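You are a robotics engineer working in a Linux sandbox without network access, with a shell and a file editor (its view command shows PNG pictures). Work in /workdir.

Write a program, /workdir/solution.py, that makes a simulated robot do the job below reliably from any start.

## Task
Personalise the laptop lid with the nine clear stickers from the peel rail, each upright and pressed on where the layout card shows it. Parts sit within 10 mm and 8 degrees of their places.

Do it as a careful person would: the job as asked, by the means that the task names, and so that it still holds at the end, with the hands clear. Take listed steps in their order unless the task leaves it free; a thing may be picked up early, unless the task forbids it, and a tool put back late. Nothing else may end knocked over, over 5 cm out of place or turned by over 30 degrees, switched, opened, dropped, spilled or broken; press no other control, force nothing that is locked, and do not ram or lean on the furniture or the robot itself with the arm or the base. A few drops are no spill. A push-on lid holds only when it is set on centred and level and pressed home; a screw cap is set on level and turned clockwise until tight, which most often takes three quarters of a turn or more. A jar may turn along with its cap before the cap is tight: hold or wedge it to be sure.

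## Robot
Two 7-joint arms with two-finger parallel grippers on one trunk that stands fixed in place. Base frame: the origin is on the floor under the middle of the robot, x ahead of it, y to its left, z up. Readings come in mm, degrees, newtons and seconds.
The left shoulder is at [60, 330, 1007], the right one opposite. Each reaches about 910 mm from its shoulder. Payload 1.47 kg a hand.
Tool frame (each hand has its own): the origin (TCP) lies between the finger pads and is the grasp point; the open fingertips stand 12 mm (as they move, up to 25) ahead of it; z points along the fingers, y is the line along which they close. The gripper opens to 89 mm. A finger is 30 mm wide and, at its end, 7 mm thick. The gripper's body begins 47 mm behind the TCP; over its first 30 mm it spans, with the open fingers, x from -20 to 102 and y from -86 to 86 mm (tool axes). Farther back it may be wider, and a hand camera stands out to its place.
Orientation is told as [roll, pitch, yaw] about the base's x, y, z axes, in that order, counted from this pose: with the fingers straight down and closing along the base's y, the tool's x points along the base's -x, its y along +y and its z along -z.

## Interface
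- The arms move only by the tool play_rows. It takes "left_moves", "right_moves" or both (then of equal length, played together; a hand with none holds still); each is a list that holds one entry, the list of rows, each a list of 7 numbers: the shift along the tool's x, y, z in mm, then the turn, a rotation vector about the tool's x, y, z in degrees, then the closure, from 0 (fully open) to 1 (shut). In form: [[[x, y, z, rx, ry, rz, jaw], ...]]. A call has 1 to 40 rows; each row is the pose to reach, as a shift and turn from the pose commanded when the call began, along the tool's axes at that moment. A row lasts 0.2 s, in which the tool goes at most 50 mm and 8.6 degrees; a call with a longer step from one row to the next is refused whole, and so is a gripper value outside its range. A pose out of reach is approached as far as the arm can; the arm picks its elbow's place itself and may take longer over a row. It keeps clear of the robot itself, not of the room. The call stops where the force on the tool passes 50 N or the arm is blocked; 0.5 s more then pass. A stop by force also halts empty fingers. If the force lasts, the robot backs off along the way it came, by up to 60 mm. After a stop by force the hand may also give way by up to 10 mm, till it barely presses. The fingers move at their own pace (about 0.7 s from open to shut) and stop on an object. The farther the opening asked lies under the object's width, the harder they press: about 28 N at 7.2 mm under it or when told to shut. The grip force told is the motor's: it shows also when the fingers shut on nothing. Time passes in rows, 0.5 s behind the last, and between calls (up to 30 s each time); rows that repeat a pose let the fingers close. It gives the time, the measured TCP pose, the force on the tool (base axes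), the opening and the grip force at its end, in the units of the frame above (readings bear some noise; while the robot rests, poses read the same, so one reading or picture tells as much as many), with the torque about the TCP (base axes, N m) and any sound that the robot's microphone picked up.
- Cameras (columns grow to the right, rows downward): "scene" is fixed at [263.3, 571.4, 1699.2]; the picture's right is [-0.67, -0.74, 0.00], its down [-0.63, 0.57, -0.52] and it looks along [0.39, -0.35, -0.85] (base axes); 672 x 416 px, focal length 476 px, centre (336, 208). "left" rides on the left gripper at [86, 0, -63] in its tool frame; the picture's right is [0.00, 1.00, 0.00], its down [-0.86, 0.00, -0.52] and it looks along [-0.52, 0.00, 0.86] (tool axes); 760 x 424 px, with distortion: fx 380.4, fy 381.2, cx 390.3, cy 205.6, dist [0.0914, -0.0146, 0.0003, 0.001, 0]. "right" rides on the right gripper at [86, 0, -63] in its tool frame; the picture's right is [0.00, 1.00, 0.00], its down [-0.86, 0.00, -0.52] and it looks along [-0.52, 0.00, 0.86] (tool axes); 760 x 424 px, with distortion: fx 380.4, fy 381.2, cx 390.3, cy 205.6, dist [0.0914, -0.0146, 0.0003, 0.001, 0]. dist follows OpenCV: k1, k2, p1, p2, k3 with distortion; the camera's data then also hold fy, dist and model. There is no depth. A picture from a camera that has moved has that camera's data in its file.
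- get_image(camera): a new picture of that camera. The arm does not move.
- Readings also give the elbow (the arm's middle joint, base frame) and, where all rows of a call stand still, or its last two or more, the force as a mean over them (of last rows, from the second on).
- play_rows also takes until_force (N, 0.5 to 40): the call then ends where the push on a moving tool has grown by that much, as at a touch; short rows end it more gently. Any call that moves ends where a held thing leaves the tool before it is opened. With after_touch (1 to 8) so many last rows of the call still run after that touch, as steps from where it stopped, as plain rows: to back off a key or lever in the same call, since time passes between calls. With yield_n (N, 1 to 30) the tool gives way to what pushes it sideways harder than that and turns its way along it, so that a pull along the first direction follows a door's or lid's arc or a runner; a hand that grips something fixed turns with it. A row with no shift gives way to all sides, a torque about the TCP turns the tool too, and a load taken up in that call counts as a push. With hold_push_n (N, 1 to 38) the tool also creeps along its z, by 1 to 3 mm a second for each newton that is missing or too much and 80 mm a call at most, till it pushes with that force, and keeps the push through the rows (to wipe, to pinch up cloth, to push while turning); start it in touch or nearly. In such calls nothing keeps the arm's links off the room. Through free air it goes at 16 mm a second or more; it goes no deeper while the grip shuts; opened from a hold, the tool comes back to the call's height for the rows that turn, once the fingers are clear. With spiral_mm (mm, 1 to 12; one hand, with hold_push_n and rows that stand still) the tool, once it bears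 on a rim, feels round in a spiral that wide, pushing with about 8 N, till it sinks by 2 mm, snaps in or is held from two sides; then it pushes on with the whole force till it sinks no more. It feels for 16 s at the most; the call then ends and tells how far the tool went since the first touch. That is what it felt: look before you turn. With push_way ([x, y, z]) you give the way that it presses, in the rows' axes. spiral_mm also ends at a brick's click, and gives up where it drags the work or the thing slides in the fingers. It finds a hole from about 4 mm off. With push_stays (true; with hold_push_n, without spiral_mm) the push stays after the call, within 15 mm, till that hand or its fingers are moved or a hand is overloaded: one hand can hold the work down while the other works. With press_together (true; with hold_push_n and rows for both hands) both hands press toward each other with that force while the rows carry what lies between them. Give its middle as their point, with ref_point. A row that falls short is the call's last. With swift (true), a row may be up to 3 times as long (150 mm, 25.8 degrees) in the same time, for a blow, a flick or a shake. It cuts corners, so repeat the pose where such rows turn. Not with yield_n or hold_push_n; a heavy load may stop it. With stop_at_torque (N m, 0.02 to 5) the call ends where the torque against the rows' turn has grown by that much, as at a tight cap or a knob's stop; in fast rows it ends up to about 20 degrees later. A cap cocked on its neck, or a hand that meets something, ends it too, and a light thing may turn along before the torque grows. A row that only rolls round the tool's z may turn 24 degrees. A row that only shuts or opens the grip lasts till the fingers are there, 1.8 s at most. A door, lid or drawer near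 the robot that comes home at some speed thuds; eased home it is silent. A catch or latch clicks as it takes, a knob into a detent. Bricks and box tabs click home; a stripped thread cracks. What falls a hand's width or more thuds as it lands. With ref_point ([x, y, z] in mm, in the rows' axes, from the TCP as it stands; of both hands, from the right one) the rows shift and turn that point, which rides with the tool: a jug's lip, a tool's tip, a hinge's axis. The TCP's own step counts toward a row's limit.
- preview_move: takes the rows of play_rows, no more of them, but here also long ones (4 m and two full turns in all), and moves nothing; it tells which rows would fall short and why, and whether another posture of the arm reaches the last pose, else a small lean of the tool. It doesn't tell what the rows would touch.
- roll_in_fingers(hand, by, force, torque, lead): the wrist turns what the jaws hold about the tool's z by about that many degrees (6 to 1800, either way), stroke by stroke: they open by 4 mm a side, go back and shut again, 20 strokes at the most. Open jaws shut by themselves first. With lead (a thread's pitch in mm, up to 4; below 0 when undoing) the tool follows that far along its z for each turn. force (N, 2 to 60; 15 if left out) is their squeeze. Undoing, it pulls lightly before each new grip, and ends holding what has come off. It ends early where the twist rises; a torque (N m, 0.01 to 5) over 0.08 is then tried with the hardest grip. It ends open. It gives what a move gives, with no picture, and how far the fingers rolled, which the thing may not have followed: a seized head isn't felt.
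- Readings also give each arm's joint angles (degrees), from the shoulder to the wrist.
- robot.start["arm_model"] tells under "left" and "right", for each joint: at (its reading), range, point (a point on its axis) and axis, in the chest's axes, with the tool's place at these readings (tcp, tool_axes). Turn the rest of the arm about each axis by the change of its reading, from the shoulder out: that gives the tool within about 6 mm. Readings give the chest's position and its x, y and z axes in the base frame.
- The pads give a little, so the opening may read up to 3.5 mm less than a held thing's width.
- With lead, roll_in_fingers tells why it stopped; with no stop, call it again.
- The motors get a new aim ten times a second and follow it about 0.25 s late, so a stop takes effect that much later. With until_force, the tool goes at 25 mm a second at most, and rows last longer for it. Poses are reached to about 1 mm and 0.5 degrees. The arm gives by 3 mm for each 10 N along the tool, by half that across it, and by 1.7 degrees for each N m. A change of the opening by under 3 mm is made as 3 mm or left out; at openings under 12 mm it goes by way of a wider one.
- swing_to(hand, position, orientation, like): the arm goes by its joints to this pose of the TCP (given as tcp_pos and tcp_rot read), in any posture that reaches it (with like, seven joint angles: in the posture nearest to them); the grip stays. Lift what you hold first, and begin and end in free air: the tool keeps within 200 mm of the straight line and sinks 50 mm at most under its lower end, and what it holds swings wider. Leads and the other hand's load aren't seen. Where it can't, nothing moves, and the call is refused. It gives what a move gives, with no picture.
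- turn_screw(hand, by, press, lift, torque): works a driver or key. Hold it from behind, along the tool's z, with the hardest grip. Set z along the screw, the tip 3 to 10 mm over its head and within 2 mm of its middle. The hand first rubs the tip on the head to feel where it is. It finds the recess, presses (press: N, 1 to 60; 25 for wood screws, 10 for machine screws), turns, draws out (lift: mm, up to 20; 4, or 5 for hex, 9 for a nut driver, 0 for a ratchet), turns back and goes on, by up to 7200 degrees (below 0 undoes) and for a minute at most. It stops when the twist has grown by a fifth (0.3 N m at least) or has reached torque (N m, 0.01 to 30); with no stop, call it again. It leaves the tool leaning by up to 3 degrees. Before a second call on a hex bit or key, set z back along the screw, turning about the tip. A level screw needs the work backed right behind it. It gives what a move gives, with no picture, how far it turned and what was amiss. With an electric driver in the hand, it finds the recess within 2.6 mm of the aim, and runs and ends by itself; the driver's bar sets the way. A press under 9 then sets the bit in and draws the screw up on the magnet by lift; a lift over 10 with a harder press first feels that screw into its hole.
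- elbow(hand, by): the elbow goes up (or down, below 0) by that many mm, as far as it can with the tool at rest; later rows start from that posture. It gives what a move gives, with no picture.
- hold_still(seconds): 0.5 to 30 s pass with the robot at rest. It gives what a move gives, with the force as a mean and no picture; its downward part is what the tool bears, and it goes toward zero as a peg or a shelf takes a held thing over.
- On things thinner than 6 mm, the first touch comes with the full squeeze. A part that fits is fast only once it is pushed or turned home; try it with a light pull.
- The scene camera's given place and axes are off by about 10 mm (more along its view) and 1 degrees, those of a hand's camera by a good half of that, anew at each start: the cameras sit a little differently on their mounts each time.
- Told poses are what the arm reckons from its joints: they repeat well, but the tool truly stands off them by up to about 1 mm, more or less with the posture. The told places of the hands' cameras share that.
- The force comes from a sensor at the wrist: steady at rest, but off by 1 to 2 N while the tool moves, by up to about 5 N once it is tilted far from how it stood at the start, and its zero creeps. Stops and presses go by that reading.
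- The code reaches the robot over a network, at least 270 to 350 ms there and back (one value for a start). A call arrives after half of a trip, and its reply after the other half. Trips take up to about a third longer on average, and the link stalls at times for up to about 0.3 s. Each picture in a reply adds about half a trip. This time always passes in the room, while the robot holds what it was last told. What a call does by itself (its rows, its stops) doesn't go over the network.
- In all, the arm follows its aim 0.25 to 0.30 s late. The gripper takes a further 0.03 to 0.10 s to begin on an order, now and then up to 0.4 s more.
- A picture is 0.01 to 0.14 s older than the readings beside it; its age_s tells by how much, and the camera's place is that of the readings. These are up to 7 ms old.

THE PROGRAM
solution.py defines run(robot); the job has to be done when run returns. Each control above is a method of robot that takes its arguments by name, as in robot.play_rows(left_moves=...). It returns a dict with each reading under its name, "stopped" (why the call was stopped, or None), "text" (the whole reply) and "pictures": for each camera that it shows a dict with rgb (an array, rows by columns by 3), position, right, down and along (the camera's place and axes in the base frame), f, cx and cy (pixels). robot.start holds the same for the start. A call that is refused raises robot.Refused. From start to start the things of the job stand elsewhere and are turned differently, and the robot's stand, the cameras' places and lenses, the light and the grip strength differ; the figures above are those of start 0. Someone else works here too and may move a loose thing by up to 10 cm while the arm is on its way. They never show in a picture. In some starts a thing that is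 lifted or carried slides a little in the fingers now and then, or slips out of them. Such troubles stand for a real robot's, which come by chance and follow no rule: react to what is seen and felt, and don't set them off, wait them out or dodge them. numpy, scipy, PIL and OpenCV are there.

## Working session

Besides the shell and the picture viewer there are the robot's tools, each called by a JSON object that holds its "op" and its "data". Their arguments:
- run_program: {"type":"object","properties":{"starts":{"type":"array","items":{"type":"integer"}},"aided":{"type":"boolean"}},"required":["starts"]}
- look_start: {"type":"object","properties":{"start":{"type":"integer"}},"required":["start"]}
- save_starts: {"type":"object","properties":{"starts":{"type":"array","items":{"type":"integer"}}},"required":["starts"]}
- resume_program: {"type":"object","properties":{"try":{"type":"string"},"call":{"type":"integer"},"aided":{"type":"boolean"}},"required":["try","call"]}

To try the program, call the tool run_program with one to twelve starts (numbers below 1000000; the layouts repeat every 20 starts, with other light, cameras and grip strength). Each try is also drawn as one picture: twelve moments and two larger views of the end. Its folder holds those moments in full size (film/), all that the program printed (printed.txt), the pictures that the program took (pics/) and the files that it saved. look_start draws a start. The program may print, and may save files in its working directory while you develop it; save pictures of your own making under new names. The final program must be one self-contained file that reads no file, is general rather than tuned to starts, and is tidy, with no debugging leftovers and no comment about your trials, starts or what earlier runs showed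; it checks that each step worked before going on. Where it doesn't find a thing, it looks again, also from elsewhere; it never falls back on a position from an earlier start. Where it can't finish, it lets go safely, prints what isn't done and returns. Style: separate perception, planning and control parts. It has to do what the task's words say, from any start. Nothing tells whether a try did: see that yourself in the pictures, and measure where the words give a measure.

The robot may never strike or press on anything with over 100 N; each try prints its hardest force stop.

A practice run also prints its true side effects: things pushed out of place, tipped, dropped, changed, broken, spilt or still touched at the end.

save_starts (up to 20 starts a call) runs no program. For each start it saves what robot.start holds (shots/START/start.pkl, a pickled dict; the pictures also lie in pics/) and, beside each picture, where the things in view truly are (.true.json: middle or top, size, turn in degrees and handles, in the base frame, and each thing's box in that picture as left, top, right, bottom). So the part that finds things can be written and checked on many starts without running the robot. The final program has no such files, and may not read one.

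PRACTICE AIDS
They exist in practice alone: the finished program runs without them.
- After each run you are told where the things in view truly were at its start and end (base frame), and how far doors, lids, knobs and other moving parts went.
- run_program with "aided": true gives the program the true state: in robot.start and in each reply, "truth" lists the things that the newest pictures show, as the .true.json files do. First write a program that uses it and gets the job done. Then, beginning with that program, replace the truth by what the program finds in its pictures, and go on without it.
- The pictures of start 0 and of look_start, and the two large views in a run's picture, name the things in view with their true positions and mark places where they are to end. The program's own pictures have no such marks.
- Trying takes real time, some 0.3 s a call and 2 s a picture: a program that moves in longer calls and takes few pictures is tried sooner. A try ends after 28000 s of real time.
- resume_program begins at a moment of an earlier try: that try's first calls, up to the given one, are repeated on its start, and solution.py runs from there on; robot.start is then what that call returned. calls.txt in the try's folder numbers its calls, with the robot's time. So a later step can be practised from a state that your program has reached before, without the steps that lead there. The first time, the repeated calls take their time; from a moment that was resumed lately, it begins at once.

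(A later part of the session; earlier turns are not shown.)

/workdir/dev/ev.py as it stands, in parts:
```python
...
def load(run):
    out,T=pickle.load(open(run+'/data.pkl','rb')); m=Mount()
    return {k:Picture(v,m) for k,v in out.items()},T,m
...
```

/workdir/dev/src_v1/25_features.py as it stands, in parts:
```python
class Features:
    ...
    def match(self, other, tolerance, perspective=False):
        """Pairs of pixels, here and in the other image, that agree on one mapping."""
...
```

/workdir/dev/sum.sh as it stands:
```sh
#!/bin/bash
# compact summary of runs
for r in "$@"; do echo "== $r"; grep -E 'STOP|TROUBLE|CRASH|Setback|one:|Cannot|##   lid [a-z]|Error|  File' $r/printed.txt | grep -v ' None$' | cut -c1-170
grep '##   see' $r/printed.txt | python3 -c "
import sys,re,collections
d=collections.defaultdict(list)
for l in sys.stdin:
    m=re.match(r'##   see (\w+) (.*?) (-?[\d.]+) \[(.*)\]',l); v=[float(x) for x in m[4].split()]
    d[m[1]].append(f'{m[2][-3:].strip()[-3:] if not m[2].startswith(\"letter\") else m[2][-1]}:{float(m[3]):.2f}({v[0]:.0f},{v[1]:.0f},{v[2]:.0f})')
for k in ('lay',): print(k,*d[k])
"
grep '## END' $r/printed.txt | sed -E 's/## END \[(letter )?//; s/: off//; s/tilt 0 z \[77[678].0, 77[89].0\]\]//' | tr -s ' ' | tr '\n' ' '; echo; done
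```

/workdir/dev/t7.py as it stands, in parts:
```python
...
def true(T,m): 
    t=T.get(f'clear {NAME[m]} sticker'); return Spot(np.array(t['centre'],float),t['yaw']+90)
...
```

View /tmp/c.png

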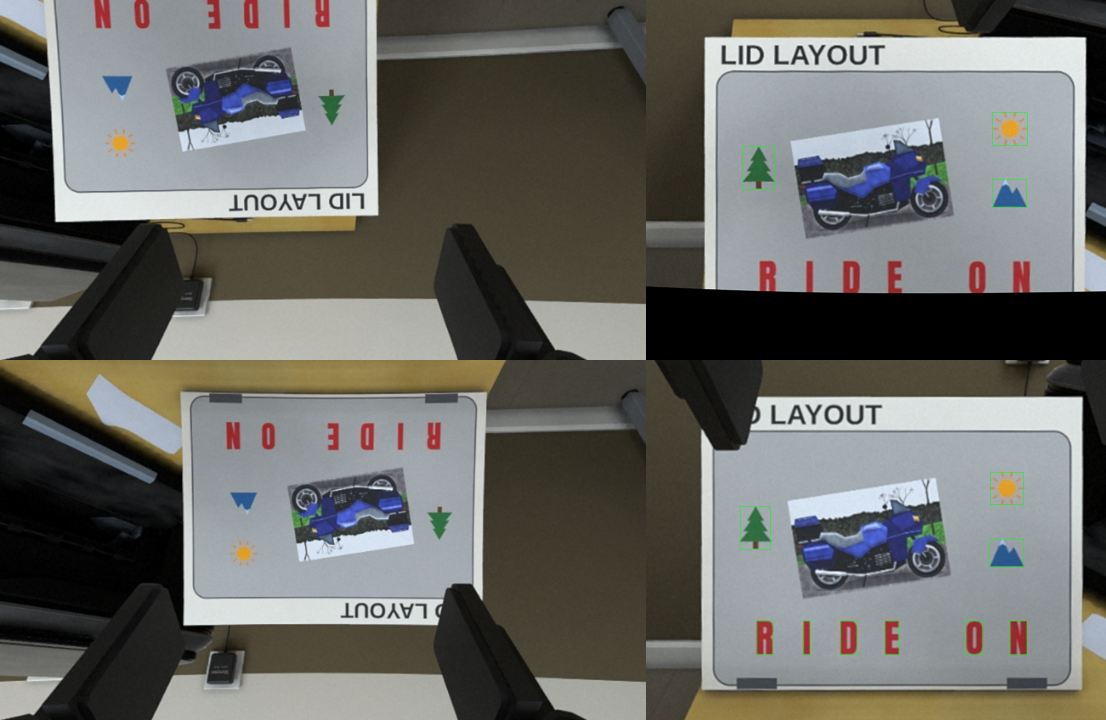

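{"op": "run_program", "data": {"starts": [312,319,329,317,321,322,323,326], "aided": true}}

```text
start 312: the program ran to its end; ended at 673 s after 304 calls; force stops 0; side effects: none; picture: runs/056_start312/film.png
truly, at the start (base frame, mm): laptop middle [645.0, 285.0, 753.0], turned 90.0 degrees; clear letter n sticker middle [620.0, 54.0, 810.0], turned -102.0 degrees; clear sun sticker middle [610.0, 5.0, 810.0], turned -102.0 degrees; clear letter d sticker middle [600.0, -44.0, 810.0], turned -102.0 degrees; clear letter r sticker middle [590.0, -93.0, 810.0], turned -102.0 degrees; clear fir sticker middle [580.0, -142.0, 810.0], turned -102.0 degrees; clear letter e sticker middle [570.0, -191.0, 810.0], turned -102.0 degrees; clear letter o sticker middle [560.0, -240.0, 810.0], turned -102.0 degrees; clear mountain sticker middle [550.0, -289.0, 810.0], turned -102.0 degrees; clear letter i sticker middle [540.0, -338.0, 810.0], turned -102.0 degrees; sticker peel rail middle [616.0, -150.0, 775.0], turned -102.0 degrees; laptop lid middle [646.0, 285.0, 772.0], turned to -0.0 degrees (shut 0.0, open 100.0); motorbike sticker middle [666.0, 307.0, 778.0], turned -81.0 degrees
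truly, at the end (base frame, mm): laptop middle [645.0, 285.0, 753.0], turned 90.0 degrees; clear letter n sticker middle [576.0, 158.0, 778.0], turned -90.0 degrees; clear sun sticker middle [718.0, 168.0, 778.0], turned -90.0 degrees; clear letter d sticker middle [565.0, 328.0, 778.0], turned -90.0 degrees; clear letter r sticker middle [567.0, 412.0, 778.0], turned -90.0 degrees; clear fir sticker middle [676.0, 422.0, 778.0], turned -90.0 degrees; clear letter e sticker middle [566.0, 286.0, 778.0], turned -90.0 degrees; clear letter o sticker middle [565.0, 203.0, 778.0], turned -90.0 degrees; clear mountain sticker middle [652.0, 169.0, 778.0], turned -90.0 degrees; clear letter i sticker middle [565.0, 371.0, 778.0], turned -90.0 degrees; laptop lid middle [646.0, 285.0, 772.0], turned to -0.0 degrees (shut 0.0, open 100.0); motorbike sticker middle [666.0, 307.0, 778.0], turned -81.0 degrees; printer tray extension middle [894.0, 144.0, 766.0], slid to 0.0 (shut 0.0, open 82.0); printer paper flap middle [890.0, 126.0, 763.0], turned to 90.0 degrees (shut 0.0, open 90.0); backing paper scrap middle [861.0, 207.0, 740.0], its own corners [[813.0, 199.0, 740.0], [833.0, 177.0, 740.0], [866.0, 171.0, 740.0], [877.0, 249.0, 740.0]], 100% lying open; sticker peel rail middle [616.0, -150.0, 775.0], turned -101.0 degrees
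truly, parts that move: laptop lid turns from 0 (shut) to 100 (open) degrees: -0 at the start, -0 to -0 on the way, -0 at the end; printer tray extension slides from 0 (shut) to 82 (open) mm: 0 at the start, 0 to 0 on the way, 0 at the end; printer paper flap turns from 0 (shut) to 90 (open) degrees: 90 at the start, 90 to 90 on the way, 90 at the end; printer power button slides from 0 (shut) to 2 (open) mm: -0 at the start, -0 to -0 on the way, -0 at the end; printer copy button slides from 0 (shut) to 2 (open) mm: -0 at the start, -0 to -0 on the way, -0 at the end; printer scan button slides from 0 (shut) to 2 (open) mm: -0 at the start, -0 to -0 on the way, -0 at the end; printer test button slides from 0 (shut) to 2 (open) mm: -0 at the start, -0 to -0 on the way, -0 at the end; printer stop button slides from 0 (shut) to 2 (open) mm: -0 at the start, -0 to -0 on the way, -0 at the end

start 319: the program ran to its end; ended at 121 s after 41 calls; force stops 0; side effects: none; picture: runs/056_start319/film.png
truly, at the start (base frame, mm): laptop middle [695.0, 335.0, 753.0], turned 90.0 degrees; clear letter n sticker middle [607.0, 87.0, 810.0], turned -99.0 degrees; clear sun sticker middle [599.0, 37.0, 810.0], turned -99.0 degrees; clear letter d sticker middle [592.0, -12.0, 810.0], turned -99.0 degrees; clear letter r sticker middle [584.0, -61.0, 810.0], turned -99.0 degrees; clear fir sticker middle [576.0, -111.0, 810.0], turned -99.0 degrees; clear letter e sticker middle [569.0, -160.0, 810.0], turned -99.0 degrees; clear letter o sticker middle [561.0, -210.0, 810.0], turned -99.0 degrees; clear mountain sticker middle [553.0, -259.0, 810.0], turned -99.0 degrees; clear letter i sticker middle [545.0, -308.0, 810.0], turned -99.0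 degrees; sticker peel rail middle [613.0, -117.0, 775.0], turned -99.0 degrees; laptop lid middle [696.0, 335.0, 772.0], turned to -0.0 degrees (shut 0.0, open 100.0); motorbike sticker middle [716.0, 357.0, 778.0], turned -81.0 degrees
truly, at the end (base frame, mm): laptop middle [695.0, 335.0, 753.0], turned 90.0 degrees; clear letter n sticker middle [607.0, 87.0, 810.0], turned -99.0 degrees; clear sun sticker middle [599.0, 37.0, 810.0], turned -99.0 degrees; clear letter d sticker middle [592.0, -12.0, 810.0], turned -99.0 degrees; clear letter r sticker middle [584.0, -61.0, 810.0], turned -99.0 degrees; clear fir sticker middle [576.0, -111.0, 810.0], turned -99.0 degrees; clear letter e sticker middle [569.0, -160.0, 810.0], turned -99.0 degrees; clear letter o sticker middle [561.0, -210.0, 810.0], turned -99.0 degrees; clear mountain sticker middle [553.0, -259.0, 810.0], turned -99.0 degrees; clear letter i sticker middle [545.0, -308.0, 810.0], turned -99.0 degrees
truly, parts that move: laptop lid turns from 0 (shut) to 100 (open) degrees: -0 at the start, -0 to -0 on the way, -0 at the end; printer tray extension slides from 0 (shut) to 82 (open) mm: 0 at the start, 0 to 0 on the way, 0 at the end; printer paper flap turns from 0 (shut) to 90 (open) degrees: 90 at the start, 90 to 90 on the way, 90 at the end; printer power button slides from 0 (shut) to 2 (open) mm: -0 at the start, -0 to -0 on the way, -0 at the end

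start 329: the program ran to its end; ended at 1749 s after 713 calls; force stops 1, the hardest at 118 N; side effects: bike sticker tipped; bike sticker on the floor; cut d on the floor; laptop is still touched; picture: runs/056_start329/film.png
truly, at the start (base frame, mm): laptop middle [596.0, 273.0, 753.0], turned -89.0 degrees; clear letter n sticker middle [578.0, -8.0, 810.0], turned -100.0 degrees; clear sun sticker middle [569.0, -57.0, 810.0], turned -100.0 degrees; clear letter d sticker middle [561.0, -107.0, 810.0], turned -100.0 degrees; clear letter r sticker middle [552.0, -156.0, 810.0], turned -100.0 degrees; clear fir sticker middle [544.0, -205.0, 810.0], turned -100.0 degrees; clear letter e sticker middle [535.0, -255.0, 810.0], turned -100.0 degrees; clear letter o sticker middle [527.0, -304.0, 810.0], turned -100.0 degrees; clear mountain sticker middle [518.0, -353.0, 810.0], turned -100.0 degrees; clear letter i sticker middle [510.0, -402.0, 810.0], turned -100.0 degrees; sticker peel rail middle [581.0, -212.0, 775.0], turned -100.0 degrees; motorbike sticker middle [576.0, 250.0, 778.0], turned 100.0 degrees; laptop lid middle [595.0, 273.0, 772.0], turned to -0.0 degrees (shut 0.0, open 100.0); backing of the hello sticker middle [772.0, -210.0, 740.0], turned -77.0 degrees; clear hello sticker middle [774.0, -219.0, 740.0], turned -77.0 degrees; backing of the explore sticker middle [762.0, -372.0, 740.0], turned -97.0 degrees
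truly, at the end (base frame, mm): laptop middle [294.0, 216.0, 753.0], turned 147.0 degrees; clear letter n sticker middle [551.0, -29.0, 741.0], turned 163.0 degrees; clear sun sticker middle [566.0, -56.0, 810.0], turned -105.0 degrees; clear letter r sticker middle [142.0, 219.0, 778.0], turned -33.0 degrees; clear fir sticker middle [543.0, -205.0, 810.0], turned -100.0 degrees; clear letter e sticker middle [484.0, -167.0, 740.0], turned -113.0 degrees; clear letter o sticker middle [477.0, -247.0, 740.0], turned -139.0 degrees; clear mountain sticker middle [518.0, -353.0, 810.0], turned -100.0 degrees; clear letter i sticker middle [688.0, 154.0, 741.0], turned -161.0 degrees; laptop lid middle [294.0, 218.0, 772.0], turned to -0.0 degrees (shut 0.0, open 100.0); backing paper scrap middle [861.0, 207.0, 740.0], its own corners [[813.0, 199.0, 740.0], [833.0, 177.0, 740.0], [866.0, 171.0, 740.0], [877.0, 249.0, 740.0]], 100% lying open; printer tray extension middle [894.0, 144.0, 766.0], slid to 0.0 (shut 0.0, open 82.0); printer paper flap middle [890.0, 126.0, 763.0], turned to 90.0 degrees (shut 0.0, open 90.0); layout card middle [890.0, 390.0, 829.0], turned -90.0 degrees
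truly, parts that move: laptop lid turns from 0 (shut) to 100 (open) degrees: -0 at the start, -0 to -0 on the way, -0 at the end; printer power button slides from 0 (shut) to 2 (open) mm: -0 at the start, -0 to -0 on the way, -0 at the end; printer copy button slides from 0 (shut) to 2 (open) mm: -0 at the start, -0 to -0 on the way, -0 at the end; printer tray extension slides from 0 (shut) to 82 (open) mm: 0 at the start, 0 to 0 on the way, 0 at the end; printer paper flap turns from 0 (shut) to 90 (open) degrees: 90 at the start, 90 to 90 on the way, 90 at the end; printer scan button slides from 0 (shut) to 2 (open) mm: -0 at the start, -0 to -0 on the way, -0 at the end; printer test button slides from 0 (shut) to 2 (open) mm: -0 at the start, -0 to -0 on the way, -0 at the end; printer stop button slides from 0 (shut) to 2 (open) mm: -0 at the start, -0 to -0 on the way, -0 at the end

start 317: the program ran to its end; ended at 693 s after 317 calls; force stops 0; side effects: none; picture: runs/056_start317/film.png
truly, at the start (base frame, mm): laptop middle [645.0, 335.0, 753.0], turned 90.0 degrees; clear letter n sticker middle [559.0, 60.0, 810.0], turned -99.0 degrees; clear sun sticker middle [551.0, 10.0, 810.0], turned -99.0 degrees; clear letter d sticker middle [543.0, -39.0, 810.0], turned -99.0 degrees; clear letter r sticker middle [536.0, -88.0, 810.0], turned -99.0 degrees; clear fir sticker middle [528.0, -138.0, 810.0], turned -99.0 degrees; clear letter e sticker middle [520.0, -187.0, 810.0], turned -99.0 degrees; clear letter o sticker middle [512.0, -237.0, 810.0], turned -99.0 degrees; clear mountain sticker middle [504.0, -286.0, 810.0], turned -99.0 degrees; clear letter i sticker middle [497.0, -335.0, 810.0], turned -99.0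 degrees; sticker peel rail middle [565.0, -144.0, 775.0], turned -99.0 degrees; backing of the hello sticker middle [772.0, -160.0, 740.0], turned -77.0 degrees; clear hello sticker middle [774.0, -169.0, 740.0], turned -77.0 degrees
truly, at the end (base frame, mm): laptop middle [645.0, 335.0, 753.0], turned 90.0 degrees; clear letter n sticker middle [567.0, 209.0, 778.0], turned -90.0 degrees; clear sun sticker middle [717.0, 221.0, 778.0], turned -90.0 degrees; clear letter d sticker middle [566.0, 377.0, 778.0], turned -90.0 degrees; clear letter r sticker middle [565.0, 462.0, 778.0], turned -90.0 degrees; clear fir sticker middle [677.0, 471.0, 778.0], turned -90.0 degrees; clear letter e sticker middle [566.0, 335.0, 778.0], turned -90.0 degrees; clear letter o sticker middle [570.0, 252.0, 778.0], turned -90.0 degrees; clear mountain sticker middle [650.0, 219.0, 778.0], turned -90.0 degrees; clear letter i sticker middle [568.0, 419.0, 778.0], turned -90.0 degrees; motorbike sticker middle [666.0, 357.0, 778.0], turned -81.0 degrees; laptop lid middle [646.0, 335.0, 772.0], turned to -0.0 degrees (shut 0.0, open 100.0)
truly, parts that move: laptop lid turns from 0 (shut) to 100 (open) degrees: -0 at the start, -0 to -0 on the way, -0 at the end; printer power button slides from 0 (shut) to 2 (open) mm: -0 at the start, -0 to -0 on the way, -0 at the end; printer tray extension slides from 0 (shut) to 82 (open) mm: 0 at the start, 0 to 0 on the way, 0 at the end; printer paper flap turns from 0 (shut) to 90 (open) degrees: 90 at the start, 90 to 90 on the way, 90 at the end; printer copy button slides from 0 (shut) to 2 (open) mm: -0 at the start, -0 to -0 on the way, -0 at the end; printer scan button slides from 0 (shut) to 2 (open) mm: -0 at the start,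 -0 to -0 on the way, -0 at the end; printer test button slides from 0 (shut) to 2 (open) mm: -0 at the start, -0 to -0 on the way, -0 at the end

start 321: the program ran to its end; ended at 773 s after 350 calls; force stops 0; side effects: none; picture: runs/056_start321/film.png
truly, at the start (base frame, mm): laptop middle [695.0, 285.0, 753.0], turned 90.0 degrees; clear letter n sticker middle [657.0, 21.0, 810.0], turned -90.0 degrees; clear sun sticker middle [657.0, -29.0, 810.0], turned -90.0 degrees; clear letter d sticker middle [656.0, -79.0, 810.0], turned -90.0 degrees; clear letter r sticker middle [656.0, -129.0, 810.0], turned -90.0 degrees; clear fir sticker middle [656.0, -179.0, 810.0], turned -90.0 degrees; clear letter e sticker middle [656.0, -229.0, 810.0], turned -90.0 degrees; clear letter o sticker middle [655.0, -279.0, 810.0], turned -90.0 degrees; clear mountain sticker middle [655.0, -329.0, 810.0], turned -90.0 degrees
truly, at the end (base frame, mm): laptop middle [695.0, 285.0, 753.0], turned 90.0 degrees; clear letter n sticker middle [614.0, 160.0, 778.0], turned -90.0 degrees; clear sun sticker middle [767.0, 171.0, 778.0], turned -90.0 degrees; clear letter d sticker middle [616.0, 328.0, 778.0], turned -90.0 degrees; clear letter r sticker middle [616.0, 414.0, 778.0], turned -90.0 degrees; clear fir sticker middle [728.0, 424.0, 778.0], turned -90.0 degrees; clear letter e sticker middle [616.0, 284.0, 778.0], turned -90.0 degrees; clear letter o sticker middle [616.0, 201.0, 778.0], turned -90.0 degrees; clear mountain sticker middle [700.0, 171.0, 778.0], turned -91.0 degrees; clear letter i sticker middle [619.0, 370.0, 778.0], turned -90.0 degrees; laptop lid middle [696.0, 285.0, 772.0], turned to -0.0 degrees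 (shut 0.0, open 100.0); motorbike sticker middle [716.0, 307.0, 778.0], turned -81.0 degrees
truly, parts that move: laptop lid turns from 0 (shut) to 100 (open) degrees: -0 at the start, -0 to -0 on the way, -0 at the end; printer tray extension slides from 0 (shut) to 82 (open) mm: 0 at the start, 0 to 0 on the way, 0 at the end; printer paper flap turns from 0 (shut) to 90 (open) degrees: 90 at the start, 90 to 90 on the way, 90 at the end; printer power button slides from 0 (shut) to 2 (open) mm: -0 at the start, -0 to -0 on the way, -0 at the end; printer paper guide slides from 0 (shut) to 108 (open) mm: 0 at the start, 0 to 0 on the way, 0 at the end; printer copy button slides from 0 (shut) to 2 (open) mm: -0 at the start, -0 to -0 on the way, -0 at the end; printer scan button slides from 0 (shut) to 2 (open) mm: -0 at the start, -0 to -0 on the way, -0 at the end; printer test button slides from 0 (shut) to 2 (open) mm: -0 at the start, -0 to -0 on the way, -0 at the end

start 322: the program ran to its end; ended at 720 s after 337 calls; force stops 1, the hardest at 50 N; side effects: none; picture: runs/056_start322/film.png
truly, at the start (base frame, mm): laptop middle [645.0, 235.0, 753.0], turned 90.0 degrees; clear letter n sticker middle [591.0, -5.0, 810.0], turned -95.0 degrees; clear sun sticker middle [587.0, -54.0, 810.0], turned -95.0 degrees; clear letter d sticker middle [582.0, -104.0, 810.0], turned -95.0 degrees; clear letter r sticker middle [578.0, -154.0, 810.0], turned -95.0 degrees; clear fir sticker middle [573.0, -204.0, 810.0], turned -95.0 degrees; clear letter e sticker middle [569.0, -254.0, 810.0], turned -95.0 degrees; clear letter o sticker middle [564.0, -303.0, 810.0], turned -95.0 degrees; clear mountain sticker middle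 [560.0, -353.0, 810.0], turned -95.0 degrees; clear letter i sticker middle [556.0, -403.0, 810.0], turned -95.0 degrees; laptop lid middle [646.0, 235.0, 772.0], turned to -0.0 degrees (shut 0.0, open 100.0); sticker peel rail middle [611.0, -207.0, 775.0], turned -95.0 degrees; motorbike sticker middle [666.0, 257.0, 778.0], turned -81.0 degrees
truly, at the end (base frame, mm): laptop middle [645.0, 235.0, 753.0], turned 90.0 degrees; clear letter n sticker middle [567.0, 107.0, 778.0], turned -90.0 degrees; clear sun sticker middle [719.0, 120.0, 778.0], turned -90.0 degrees; clear letter d sticker middle [566.0, 276.0, 778.0], turned -90.0 degrees; clear letter r sticker middle [565.0, 361.0, 778.0], turned -90.0 degrees; clear fir sticker middle [676.0, 370.0, 778.0], turned -90.0 degrees; clear letter e sticker middle [566.0, 234.0, 778.0], turned -90.0 degrees; clear letter o sticker middle [567.0, 152.0, 778.0], turned -90.0 degrees; clear mountain sticker middle [654.0, 120.0, 778.0], turned -90.0 degrees; clear letter i sticker middle [568.0, 319.0, 778.0], turned -90.0 degrees; laptop lid middle [646.0, 235.0, 772.0], turned to -0.0 degrees (shut 0.0, open 100.0); motorbike sticker middle [666.0, 257.0, 778.0], turned -81.0 degrees
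truly, parts that move: laptop lid turns from 0 (shut) to 100 (open) degrees: -0 at the start, -0 to -0 on the way, -0 at the end; printer tray extension slides from 0 (shut) to 82 (open) mm: 0 at the start, 0 to 0 on the way, 0 at the end; printer paper flap turns from 0 (shut) to 90 (open) degrees: 90 at the start, 90 to 90 on the way, 90 at the end; printer power button slides from 0 (shut) to 2 (open) mm: -0 at the start, -0 to -0 on the way, -0 at the end; printer copy button slides from 0 (shut) to 2 (open) mm: -0 at the start, -0 to -0 on the way, -0 at the end; printer scan button slides from 0 (shut) to 2 (open) mm: -0 at the start, -0 to -0 on the way, -0 at the end; printer test button slides from 0 (shut) to 2 (open) mm: -0 at the start, -0 to -0 on the way, -0 at the end; printer stop button slides from 0 (shut) to 2 (open) mm: -0 at the start, -0 to -0 on the way, -0 at the end

start 323: the program ran to its end; ended at 698 s after 327 calls; force stops 0; side effects: none; picture: runs/056_start323/film.png
truly, at the start (base frame, mm): laptop middle [695.0, 335.0, 753.0], turned 90.0 degrees; clear letter n sticker middle [637.0, 38.0, 810.0], turned -100.0 degrees; clear sun sticker middle [628.0, -11.0, 810.0], turned -100.0 degrees; clear letter d sticker middle [619.0, -61.0, 810.0], turned -100.0 degrees; clear letter r sticker middle [610.0, -110.0, 810.0], turned -100.0 degrees; clear fir sticker middle [601.0, -159.0, 810.0], turned -100.0 degrees; clear letter e sticker middle [592.0, -208.0, 810.0], turned -100.0 degrees; clear letter o sticker middle [584.0, -257.0, 810.0], turned -100.0 degrees; clear mountain sticker middle [575.0, -307.0, 810.0], turned -100.0 degrees; clear letter i sticker middle [566.0, -356.0, 810.0], turned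 -100.0 degrees; sticker peel rail middle [638.0, -166.0, 775.0], turned -100.0 degrees; laptop lid middle [696.0, 335.0, 772.0], turned to -0.0 degrees (shut 0.0, open 100.0)
truly, at the end (base frame, mm): laptop middle [695.0, 335.0, 753.0], turned 90.0 degrees; clear letter n sticker middle [616.0, 209.0, 778.0], turned -90.0 degrees; clear sun sticker middle [768.0, 221.0, 778.0], turned -90.0 degrees; clear letter d sticker middle [616.0, 377.0, 778.0], turned -90.0 degrees; clear letter r sticker middle [616.0, 462.0, 778.0], turned -90.0 degrees; clear fir sticker middle [727.0, 472.0, 778.0], turned -89.0 degrees; clear letter e sticker middle [621.0, 335.0, 778.0], turned -90.0 degrees; clear letter o sticker middle [616.0, 253.0, 778.0], turned -90.0 degrees; clear mountain sticker middle [701.0, 221.0, 778.0], turned -90.0 degrees; clear letter i sticker middle [617.0, 420.0, 778.0], turned -90.0 degrees; laptop lid middle [696.0, 335.0, 772.0], turned to -0.0 degrees (shut 0.0, open 100.0); motorbike sticker middle [716.0, 357.0, 778.0], turned -81.0 degrees
truly, parts that move: laptop lid turns from 0 (shut) to 100 (open) degrees: -0 at the start, -0 to -0 on the way, -0 at the end; printer tray extension slides from 0 (shut) to 82 (open) mm: 0 at the start, 0 to 0 on the way, 0 at the end; printer paper flap turns from 0 (shut) to 90 (open) degrees: 90 at the start, 90 to 90 on the way, 90 at the end; printer power button slides from 0 (shut) to 2 (open) mm: -0 at the start, -0 to -0 on the way, -0 at the end; printer copy button slides from 0 (shut) to 2 (open) mm: -0 at the start, -0 to -0 on the way, -0 at the end; printer scan button slides from 0 (shut) to 2 (open) mm: -0 at the start, -0 to -0 on the way, -0 at the end; printer test button slides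 from 0 (shut) to 2 (open) mm: -0 at the start, -0 to -0 on the way, -0 at the end

start 326: the program ran to its end; ended at 805 s after 362 calls; force stops 1, the hardest at 50 N; side effects: none; picture: runs/056_start326/film.png
truly, at the start (base frame, mm): laptop middle [695.0, 285.0, 753.0], turned 90.0 degrees; clear letter n sticker middle [561.0, 6.0, 810.0], turned -81.0 degrees; clear sun sticker middle [569.0, -43.0, 810.0], turned -81.0 degrees; clear letter d sticker middle [577.0, -93.0, 810.0], turned -81.0 degrees; clear letter r sticker middle [586.0, -142.0, 810.0], turned -81.0 degrees; clear fir sticker middle [594.0, -191.0, 810.0], turned -81.0 degrees; clear letter e sticker middle [602.0, -241.0, 810.0], turned -81.0 degrees; clear letter o sticker middle [610.0, -290.0, 810.0], turned -81.0 degrees; clear mountain sticker middle [618.0, -339.0, 810.0], turned -81.0 degrees; clear letter i sticker middle [627.0, -389.0, 810.0], turned -81.0 degrees; sticker peel rail middle [631.0, -185.0, 775.0], turned -81.0 degrees
truly, at the end (base frame, mm): laptop middle [695.0, 285.0, 753.0], turned 90.0 degrees; clear letter n sticker middle [617.0, 157.0, 778.0], turned -90.0 degrees; clear sun sticker middle [768.0, 174.0, 778.0], turned -90.0 degrees; clear letter d sticker middle [616.0, 326.0, 778.0], turned -91.0 degrees; clear letter r sticker middle [615.0, 411.0, 778.0], turned -90.0 degrees; clear fir sticker middle [729.0, 426.0, 778.0], turned -90.0 degrees; clear letter e sticker middle [617.0, 285.0, 778.0], turned -90.0 degrees; clear letter o sticker middle [618.0, 207.0, 778.0], turned -90.0 degrees; clear mountain sticker middle [702.0, 173.0, 778.0], turned -90.0 degrees; clear letter i sticker middle [616.0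, 375.0, 778.0], turned -90.0 degrees; motorbike sticker middle [716.0, 307.0, 778.0], turned -81.0 degrees; laptop lid middle [696.0, 285.0, 772.0], turned to -0.0 degrees (shut 0.0, open 100.0)
truly, parts that move: laptop lid turns from 0 (shut) to 100 (open) degrees: -0 at the start, -0 to -0 on the way, -0 at the end; printer tray extension slides from 0 (shut) to 82 (open) mm: 0 at the start, 0 to 0 on the way, 0 at the end; printer paper flap turns from 0 (shut) to 90 (open) degrees: 90 at the start, 90 to 90 on the way, 90 at the end; printer power button slides from 0 (shut) to 2 (open) mm: -0 at the start, -0 to -0 on the way, -0 at the end; printer copy button slides from 0 (shut) to 2 (open) mm: -0 at the start, -0 to -0 on the way, -0 at the end; printer scan button slides from 0 (shut) to 2 (open) mm: -0 at the start, -0 to -0 on the way, -0 at the end; printer test button slides from 0 (shut) to 2 (open) mm: -0 at the start, -0 to -0 on the way, -0 at the end
```

```bash
cd /workdir/dev; ./sum.sh ../runs/056_* | grep -v '^lay'; grep -c REFUSED ../runs/056_*/printed.txt | sed 's/.*start//' | tr '\n' ' '
```

```text
== ../runs/056_start312
Done: all 9 stickers are pressed on where the card shows them.
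fir [-0.4 1.6 0. ]  sun [ 2.8 -1.1 0. ]  mountain [ 0. -0.1 0. ]  r [1. 0.2 0. ]  i [-1. 1.5 0. ]  d [-1. 1. 0.]  e [0. 2. 0.]  o [-1. 2.3 0. ]  n [10. 0.5 0. ]  
== ../runs/056_start317
Done: all 9 stickers are pressed on where the card shows them.
fir [0.6 0.6 0. ]  sun [1.8 1.9 0. ]  mountain [-2. -0.1 0. ]  r [-1. 0.2 0. ]  i [ 2. -0.5 0. ]  d [0. 0. 0.]  e [0. 1. 0.]  o [4. 1.3 0. ]  n [1. 1.5 0. ]  
== ../runs/056_start319
##   TROUBLE in read_card the views of the layout card disagree
##   TROUBLE in read_card the views of the layout card disagree
##   TROUBLE in read_card the views of the layout card disagree
##   TROUBLE in read_card the views of the layout card disagree
##   TROUBLE in read_card the views of the layout card disagree
##   TROUBLE in read_card the views of the layout card disagree
Cannot go on: the views of the layout card disagree.
Not done: no sticker was put on.
fir [-150.4 -581.4 -9. ] tilt 0 z [810.0, 810.0]] sun [-166.2 -182.1 -9. ] tilt 0 z [810.0, 810.0]] mountain [-149. -478.1 -9. ] tilt 0 z [810.0, 810.0]] r [ -32. -522.8 -9. ] tilt 0 z [810.0, 810.0]] i [ -71. -727.5 -9. ] tilt 0 z [810.0, 810.0]] d [ -24. -389. -9.] tilt 0 z [810.0, 810.0]] e [ -47. -494. -9.] tilt 0 z [810.0, 810.0]] o [ -55. -460.7 -9. ] tilt 0 z [810.0, 810.0]] n [ -9. -120.5 -9. ] tilt 0 z [810.0, 810.0]] 
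== ../runs/056_start321
##   STOP call 66 play_rows stopped in row 8 (left hand): the held thing left the tool; the commanded pose is now the measured one [] clock: 157.5 left_tcp_pos: [769.9, 1
Done: all 9 stickers are pressed on where the card shows them.
fir [1.6 3.6 0. ]  sun [1.8 1.9 0. ]  mountain [-2. 1.9 -1. ]  r [0. 2.2 0. ]  i [3. 0.5 0. ]  d [0. 1. 0.]  e [0. 0. 0.]  o [0. 0.3 0. ]  n [-2. 2.5 0. ]  
== ../runs/056_start322
##   STOP call 112 play_rows stopped in row 13 (left hand): the force on the tool passed its limit at 50 N (the readings are from after the stop); the commanded pose is n
##   STOP call 317 play_rows stopped in row 7 (left hand): the held thing left the tool; the commanded pose is now the measured one [] clock: 683.1 left_tcp_pos: [573.4, 
Done: all 9 stickers are pressed on where the card shows them.
fir [-0.4 -0.4 0. ]  sun [3.8 0.9 0. ]  mountain [2. 0.9 0. ]  r [-1. -0.8 0. ]  i [ 2. -0.5 0. ]  d [ 0. -1. 0.]  e [0. 0. 0.]  o [1. 1.3 0. ]  n [ 1. -0.5 0. ]  
== ../runs/056_start323
Done: all 9 stickers are pressed on where the card shows them.
fir [0.6 1.6 1. ]  sun [2.8 1.9 0. ]  mountain [-1. 1.9 0. ]  r [0. 0.2 0. ]  i [1. 0.5 0. ]  d [0. 0. 0.]  e [5. 1. 0.]  o [0. 2.3 0. ]  n [0. 1.5 0. ]  
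== ../runs/056_start326
##   STOP call 142 play_rows stopped in row 11 (left hand): the force on the tool changed by as much as was asked; the commanded pose now lies on the row's line, as far a
##   STOP call 145 play_rows stopped in row 1 (left hand): the force on the tool passed its limit at 50 N (the readings are from after the stop); the commanded pose is no
##   lid tick_off 1011 [0.8 2.2 0.1]
Done: all 9 stickers are pressed on where the card shows them.
fir [2.6 5.6 0. ]  sun [2.8 4.9 0. ]  mountain [0. 3.9 0. ]  r [-1. -0.8 0. ]  i [0. 5.5 0. ]  d [ 0. -1. -1.]  e [1. 1. 0.]  o [2. 6.3 0. ]  n [ 1. -0.5 0. ]  
== ../runs/056_start329
##   STOP call 90 play_rows stopped in row 11 (left hand): the force on the tool passed its limit at 118 N (the readings are from after the stop); the commanded pose is n
##   TROUBLE touch_down rejected [21.5 34.4 48.8] [1.0, -3.7, 12.1]
##   STOP call 91 play_rows stopped in row 2 (left hand): the held thing left the tool; the commanded pose is now the measured one [] clock: 206.8 left_tcp_pos: [695.0, 1
##   TROUBLE in search_lid the lid was not found again
##   TROUBLE in lay the lid was not found again
Setback with the sticker for -68 mm across and -95 mm up from the lid's print: the lid was not found again.
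##   TROUBLE in search_lid the lid was not found again
##   TROUBLE in lay the lid was not found again
Setback with the sticker for -26 mm across and -95 mm up from the lid's print: the lid was not found again.
##   TROUBLE in search_lid the lid was not found again
##   TROUBLE in lay the lid was not found again
Setback with the sticker for +17 mm across and -95 mm up from the lid's print: the lid was not found again.
##   TROUBLE in search_lid the lid was not found again
##   TROUBLE in lay the lid was not found again
Setback with the sticker for +144 mm across and -95 mm up from the lid's print: the lid was not found again.
##   TROUBLE in search_lid the lid was not found again
##   TROUBLE in lay the lid was not found again
Setback with the sticker for +144 mm across and -95 mm up from the lid's print: the lid was not found again.
##   TROUBLE in search_lid the lid was not found again
##   TROUBLE in lay the lid was not found again
Setback with the sticker for +144 mm across and -95 mm up from the lid's print: the lid was not found again.
##   TROUBLE in search_lid the lid was not found again
##   TROUBLE in lay the lid was not found again
Setback with the sticker for +100 mm across and -95 mm up from the lid's print: the lid was not found again.
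##   TROUBLE in peel it no longer lies where it was seen
Setback with the sticker for -68 mm across and -95 mm up from the lid's print: it no longer lies where it was seen.
##   TROUBLE in peel it no longer lies where it was seen
Setback with the sticker for -68 mm across and -95 mm up from the lid's print: it no longer lies where it was seen.
##   TROUBLE in peel it no longer lies where it was seen
Setback with the sticker for -68 mm across and -95 mm up from the lid's print: it no longer lies where it was seen.
##   TROUBLE in peel it no longer lies where it was seen
Setback with the sticker for -68 mm across and -95 mm up from the lid's print: it no longer lies where it was seen.
##   TROUBLE in search_lid the lid was not found again
##   TROUBLE in lay the lid was not found again
Setback with the sticker for +132 mm across and +54 mm up from the lid's print: the lid was not found again.
##   TROUBLE in peel it no longer lies where it was seen
Setback with the sticker for +17 mm across and -95 mm up from the lid's print: it no longer lies where it was seen.
##   TROUBLE in peel it no longer lies where it was seen
Setback with the sticker for +17 mm across and -95 mm up from the lid's print: it no longer lies where it was seen.
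##   TROUBLE in peel it no longer lies where it was seen
Setback with the sticker for +17 mm across and -95 mm up from the lid's print: it no longer lies where it was seen.
##   TROUBLE in peel the fingers missed it
Setback with the sticker for +17 mm across and -95 mm up from the lid's print: the fingers missed it.
Cannot go on: 6 of the stickers were not found on the rail.
##   TROUBLE in search_lid the lid was not found again
Not done: the lid was not found again.
fir [-248.9 -573.5 -67. ] tilt 0 z [810.0, 810.0]] sun [-150.2 -260.4 -72. ] tilt 1 z [809.0, 811.0]] mountain [-362.2 -381.9 -67. ] tilt 0 z [810.0, 810.0]] r [-1.3 2.3 0. ] tilt 2 z [776.0, 779.0]] i [ 241.6 -448.7 -128. ] tilt 1 z [740.0, 741.0]] d [-336.1 -471.4 139. ] tilt 0 z [0.0, 1.0]] e [-138.7 -366.9 -80. ] tilt 180 z [740.0, 741.0]] o [-209.6 -321.3 -106. ] tilt 180 z [740.0, 740.0]] n [ 13.5 -221.5 -164. ] tilt 2 z [740.0, 742.0]] 
312/printed.txt:0 317/printed.txt:1 319/printed.txt:0 321/printed.txt:2 322/printed.txt:2 323/printed.txt:1 326/printed.txt:4 329/printed.txt:4 
```

```bash
cd /workdir/runs; grep -B4 -A3 'STOP call 90 ' 056_start329/printed.txt | cut -c1-460; echo; grep -B4 -A7 'STOP call 142' 056_start326/printed.txt | cut -c1-430; echo; grep -B3 -A1 'STOP call 112' 056_start322/printed.txt | cut -c1-430; grep -B5 'release.*letter n' 056_start312/printed.txt | cut -c1-200
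```

```text
## peel call 74 t 161.2 w 88.8 0.5 [letter i: off [187.7 587.7 169. ] tilt 31 z [907.0, 934.0]]
## hand_over call 82 t 185.9 w 0.5 37.9 [letter i: off [249.7 185.6   0. ] tilt 90 z [1001.0, 1043.0]]
##   Fetch(side='right', dip=30, spin=90)
##   REFUSED call 83 swing_to left [ 10.   3.  -4. 115.  -0.  56.  98.] it found no way there; nothing moved
##   STOP call 90 play_rows stopped in row 11 (left hand): the force on the tool passed its limit at 118 N (the readings are from after the stop); the commanded pose is now the measured one ['until_force'] clock: 205.0 left_tcp_pos: [689.9, 224.1, 854.0] left_tcp_rot: [-2.3, 9.7, -90.2] left_wrist_force: [1.0, -3.7, 12.1] left_wrist_torque: [0.08, -0.03, -0.1] left_width: 6.5 left_gripper_force: 17.7 le
##   TROUBLE touch_down rejected [21.5 34.4 48.8] [1.0, -3.7, 12.1]
##   STOP call 91 play_rows stopped in row 2 (left hand): the held thing left the tool; the commanded pose is now the measured one [] clock: 206.8 left_tcp_pos: [695.0, 193.6, 885.4] left_tcp_rot: [-6.1, -0.2, -88.3] left_wrist_force: [0.0, -0.2, 0.3] left_wrist_torque: [0.03, 0.0, -0.01] left_width: 0.0 left_gripper_force: 16.4 lef
##   lid hover_over 1108 None

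##   see peel mountain 0.99 [-2.3  1.2  0. ]
## peel call 127 t 304.2 w 88.4 0.4 [mountain: off [ -95.  -511.1    9. ] tilt 30 z [907.0, 933.0]]
## hand_over call 135 t 327.7 w 0.4 38.0 [mountain: off [-271.  -170.1 -175. ] tilt 90 z [998.0, 1040.0]]
##   Fetch(side='right', dip=30, spin=90)
##   STOP call 142 play_rows stopped in row 11 (left hand): the force on the tool changed by as much as was asked; the commanded pose now lies on the row's line, as far along as the tool got ['until_force'] clock: 342.3 left_tcp_pos: [706.2, 169.4, 810.8] left_tcp_rot: [-4.9, -0.2, 89.6] left_wrist_force: [0.4, 0.4, 0.1] left_wrist_torque: [-0.07, 0.03, -0.02] left_width: 0.4 left_gripper_force: 20.9 lef
##   down [-0.6 -0.2  2.7] [-6.8, 2.2, 12.1] dip 95 [mountain: off [-9.   3.9  0. ] tilt 0 z [777.0, 795.0]]
##   see lay mountain 0.87 [-0.4 -0.6  0. ]
## lay call 144 t 344.5 w 0.4 38.0 [mountain: off [-9.   3.9  0. ] tilt 0 z [777.0, 795.0]]
##   STOP call 145 play_rows stopped in row 1 (left hand): the force on the tool passed its limit at 50 N (the readings are from after the stop); the commanded pose is now the measured one ['hold_push_n', 'push_way'] clock: 346.2 left_tcp_pos: [708.0, 169.7, 803.4] left_tcp_rot: [-5.1, -0.3, 89.6] left_wrist_force: [0.8, 0.1, 1.6] left_wrist_torque: [-0.03, 0.02, -0.01] left_width: 16.0 left_gripper_force: 0.0 lef
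## release call 149 t 355.9 w 0.0 38.0 [mountain: off [0.  3.9 0. ] tilt 0 z [777.0, 778.0]]
## rub_down call 156 t 376.5 w 0.0 38.0 [mountain: off [0.  3.9 0. ] tilt 0 z [777.0, 778.0]]
##   see lies_in_place mountain 0.99 [0.6 2.3 0. ]

##   see lay mountain 0.87 [ 1.  -2.5  0. ]
## lay call 103 t 244.9 w 0.3 38.0 [mountain: off [-8.   0.9  0. ] tilt 0 z [778.0, 795.0]]
## release call 108 t 256.7 w 0.0 38.0 [mountain: off [1.  0.9 0. ] tilt 11 z [777.0, 784.0]]
##   STOP call 112 play_rows stopped in row 13 (left hand): the force on the tool passed its limit at 50 N (the readings are from after the stop); the commanded pose is now the measured one ['hold_push_n', 'push_way'] clock: 266.1 left_tcp_pos: [656.7, 117.4, 802.7] left_tcp_rot: [-4.3, 0.0, 89.9] left_wrist_force: [-0.3, 0.5, 0.8] left_wrist_torque: [-0.04, 0.0, 0.0] left_width: 0.0 left_gripper_force: 22.4 left_j
## rub_down call 117 t 281.8 w 0.0 38.0 [mountain: off [2.  0.9 0. ] tilt 0 z [777.0, 778.0]]
## peel call 138 t 320.3 w 0.3 38.1 [letter n: off [  43.  -100.5  -12. ] tilt 31 z [907.0, 934.0]]
##   Fetch(side='left', dip=30, spin=90)
##   down [ 0.3 -0.2 -0.6] [-3.3, 1.4, 11.1] dip 95 [letter n: off [9.  0.5 0. ] tilt 0 z [777.0, 795.0]]
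##   see lay letter n 0.84 [ 0.8 -1.4  6. ]
## lay call 146 t 335.8 w 0.3 38.1 [letter n: off [9.  0.5 0. ] tilt 0 z [777.0, 795.0]]
## release call 151 t 348.2 w 0.0 38.1 [letter n: off [4.  0.5 0. ] tilt 0 z [777.0, 778.0]]
```

```bash
cd /workdir/runs; ls 056_start329/pics | grep png | sed -n 18,26p | tr '\n' ' '; sed -n 84,92p 056_start329/calls.txt | tr '\n' ';'; python3 - <<'EOF'
import glob,re
for f in sorted(glob.glob('/workdir/runs/056_*/printed.txt')):
    o=[]
    for l in open(f):
        m=re.match(r'##   down \[(.*?)\] \[(.*?)\] dip (\d+) \[(.*?): off \[(.*?)\]',l)
        if m: o.append(f"{m[4][-3:].strip()}:{float(m[1].split()[2]):.1f}/{m[3]}")
    print(f.split('/')[-2][-3:],*o)
EOF
```

```text
053_left.png 059_left.png 063_left.png 068_left.png 085_left.png 093_left.png 113_left.png 116_left.png 123_left.png 84 192.4 s swing_to;85 195.7 s swing_to;86 196.1 s get_image;87 199.0 s play_rows;88 199.3 s get_image;89 201.1 s play_rows;90 205.0 s play_rows;91 206.8 s play_rows;92 208.0 s play_rows;312 sun:-1.8/95 fir:-0.1/95 ain:0.1/95 r n:-0.6/95 r o:0.4/95 r r:0.5/95 r e:-1.3/95 r i:2.8/95 r d:-0.1/95
317 sun:-2.6/95 fir:-1.0/95 ain:0.7/95 r r:-1.3/95 r n:-0.2/95 r i:-1.7/95 r o:-0.1/95 r d:-0.8/95 r e:-0.8/95
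319
321 sun:-2.3/100 fir:-3.3/95 ain:-1.2/95 r n:2.6/95 r o:1.1/95 r r:2.0/95 r e:-0.4/95 r i:0.8/95 r d:0.8/95
322 sun:1.0/95 ain:-0.3/95 fir:-0.0/95 r n:-1.6/95 r o:-2.2/95 r e:0.1/95 r d:-0.2/95 r r:0.7/95 r i:2.0/95
323 sun:-0.9/100 fir:0.2/95 ain:-0.7/92 r r:1.0/95 r n:-0.3/95 r i:0.5/95 r o:-1.6/95 r d:-1.4/95 r e:-0.8/95
326 sun:2.3/100 fir:1.1/95 ain:2.7/95 r n:-1.3/95 r o:2.1/95 r r:-1.8/95 r e:-2.3/95 r i:2.1/95 r d:-0.1/95
329 r r:-0.0/95
```

```bash
cd /workdir; python3 - <<'EOF'
import json,glob
f=sorted(glob.glob('/workdir/shots/9/pics/*scene*.true.json'))[0]
T=json.load(open(f)); T=T if isinstance(T,list) else T.get('things',T)
for t in T:
    if any(k in t['name'] for k in('laptop','motorbike','letter i','rail')): print(t)
EOF
grep -h -A3 "hand_over.*letter" runs/04[8]_*/printed.txt runs/05[56]_*/printed.txt | grep -E 'down|rolled' | cut -c1-130
```

```text
{'name': 'laptop', 'centre': [596.0, 273.0, 753.0], 'size': [358.0, 258.0, 26.0], 'yaw': -89.0, 'tilt': 0, 'foot_top_z': [740.0, 765.0], 'box': [215, 243, 396, 369]}
{'name': 'clear letter i sticker', 'centre': [510.0, -402.0, 810.0], 'size': [38.0, 52.0, 0.0], 'yaw': -100.0, 'tilt': 0, 'foot_top_z': [810.0, 810.0]}
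{'name': 'sticker peel rail', 'centre': [581.0, -212.0, 775.0], 'size': [460.0, 83.0, 70.0], 'yaw': -100.0, 'tilt': 0, 'foot_top_z': [740.0, 810.0], 'box': [342, 115, 446, 213]}
{'name': 'motorbike sticker', 'centre': [576.0, 250.0, 778.0], 'size': [150.0, 100.0, 0.0], 'yaw': 100.0, 'tilt': 0, 'foot_top_z': [777.0, 778.0], 'box': [291, 238, 357, 297]}
{'name': 'laptop lid', 'centre': [595.0, 273.0, 772.0], 'handles': [[466.0, 270.0, 770.0]], 'moves': 'turns', 'axis': [-0.02, 1.0, 0.0], 'pivot': [716.0, 276.0, 767.0], 'now': -0.0, 'shut_open': [0.0, 100.0], 'box': [214, 208, 396, 363]}
##   rolled 2.3 [0.1, -0.3, -0.2] [letter i: off [-8.   1.5  0. ] tilt 14 z [777.0, 799.0]]
##   rolled 1.0 [0.4, 0.1, 0.6] [letter i: off [-7.   0.5  0. ] tilt 1 z [777.0, 796.0]]
##   rolled 2.2 [-0.2, -0.3, -0.1] [letter i: off [-7.   0.5  0. ] tilt 3 z [777.0, 796.0]]
##   rolled 2.4 [0.2, 0.1, 0.6] [letter o: off [-8.   1.3  0. ] tilt 9 z [777.0, 798.0]]
##   rolled 1.7 [-2.8, -0.3, 0.9] [letter i: off [-9.  -1.5 -1. ] tilt 2 z [777.0, 796.0]]
##   rolled 2.5 [-0.2, -1.1, 0.8] [letter i: off [-5.  -1.5  0. ] tilt 6 z [777.0, 797.0]]
##   rolled 3.0 [0.2, -0.6, 2.6] [letter i: off [-5.  -2.5  0. ] tilt 0 z [777.0, 795.0]]
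##   rolled 2.7 [-0.1, -0.1, 1.2] [letter i: off [-7.5  0.   0. ] tilt 0 z [777.0, 795.0]]
##   down [ 0.6 -0.1 -2.4] [-2.1, 0.3, 4.3] dip 95 [letter i: off [-7.  -2.5 -1. ] tilt 1 z [777.0, 795.0]]
##   down [ 0.1 -0.1 -1.6] [-1.8, -0.5, 3.4] dip 95 [letter i: off [-8.   0.5  0. ] tilt 0 z [777.0, 795.0]]
##   down [ 0.   0.5 -0.4] [-2.0, -0.3, 3.4] dip 95 [letter i: off [-7.   0.5  0. ] tilt 0 z [777.0, 795.0]]
##   down [ 0.5  0.5 -0.4] [-1.7, -0.6, 3.6] dip 95 [letter i: off [-7.   2.5  0. ] tilt 0 z [777.0, 795.0]]
##   down [ 1.3 -0.3 -1. ] [-2.1, 0.6, 5.2] dip 95 [letter i: off [-8.5  0.   0. ] tilt 0 z [777.0, 795.0]]
##   down [ 0.5 -0.1 -1.7] [-3.7, -0.2, 10.6] dip 95 [letter i: off [-7.  -0.5  0. ] tilt 0 z [777.0, 795.0]]
##   down [ 1.6 -0.4  0.8] [-4.6, 0.0, 12.4] dip 95 [letter i: off [ 61.  -87.5   0. ] tilt 105 z [894.0, 944.0]]
##   down [0.2 0.  2. ] [-4.5, 0.3, 11.7] dip 95 [letter i: off [-7.  -0.5  0. ] tilt 0 z [777.0, 795.0]]
##   down [ 0.3 -0.2  2.1] [-6.1, 1.8, 12.0] dip 95 [letter o: off [-6.   6.3  0. ] tilt 0 z [777.0, 795.0]]
##   down [-1.2 -0.4  2.1] [-10.9, -1.5, 12.9] dip 95 [letter i: off [-9.   5.5  0. ] tilt 0 z [777.0, 795.0]]
```

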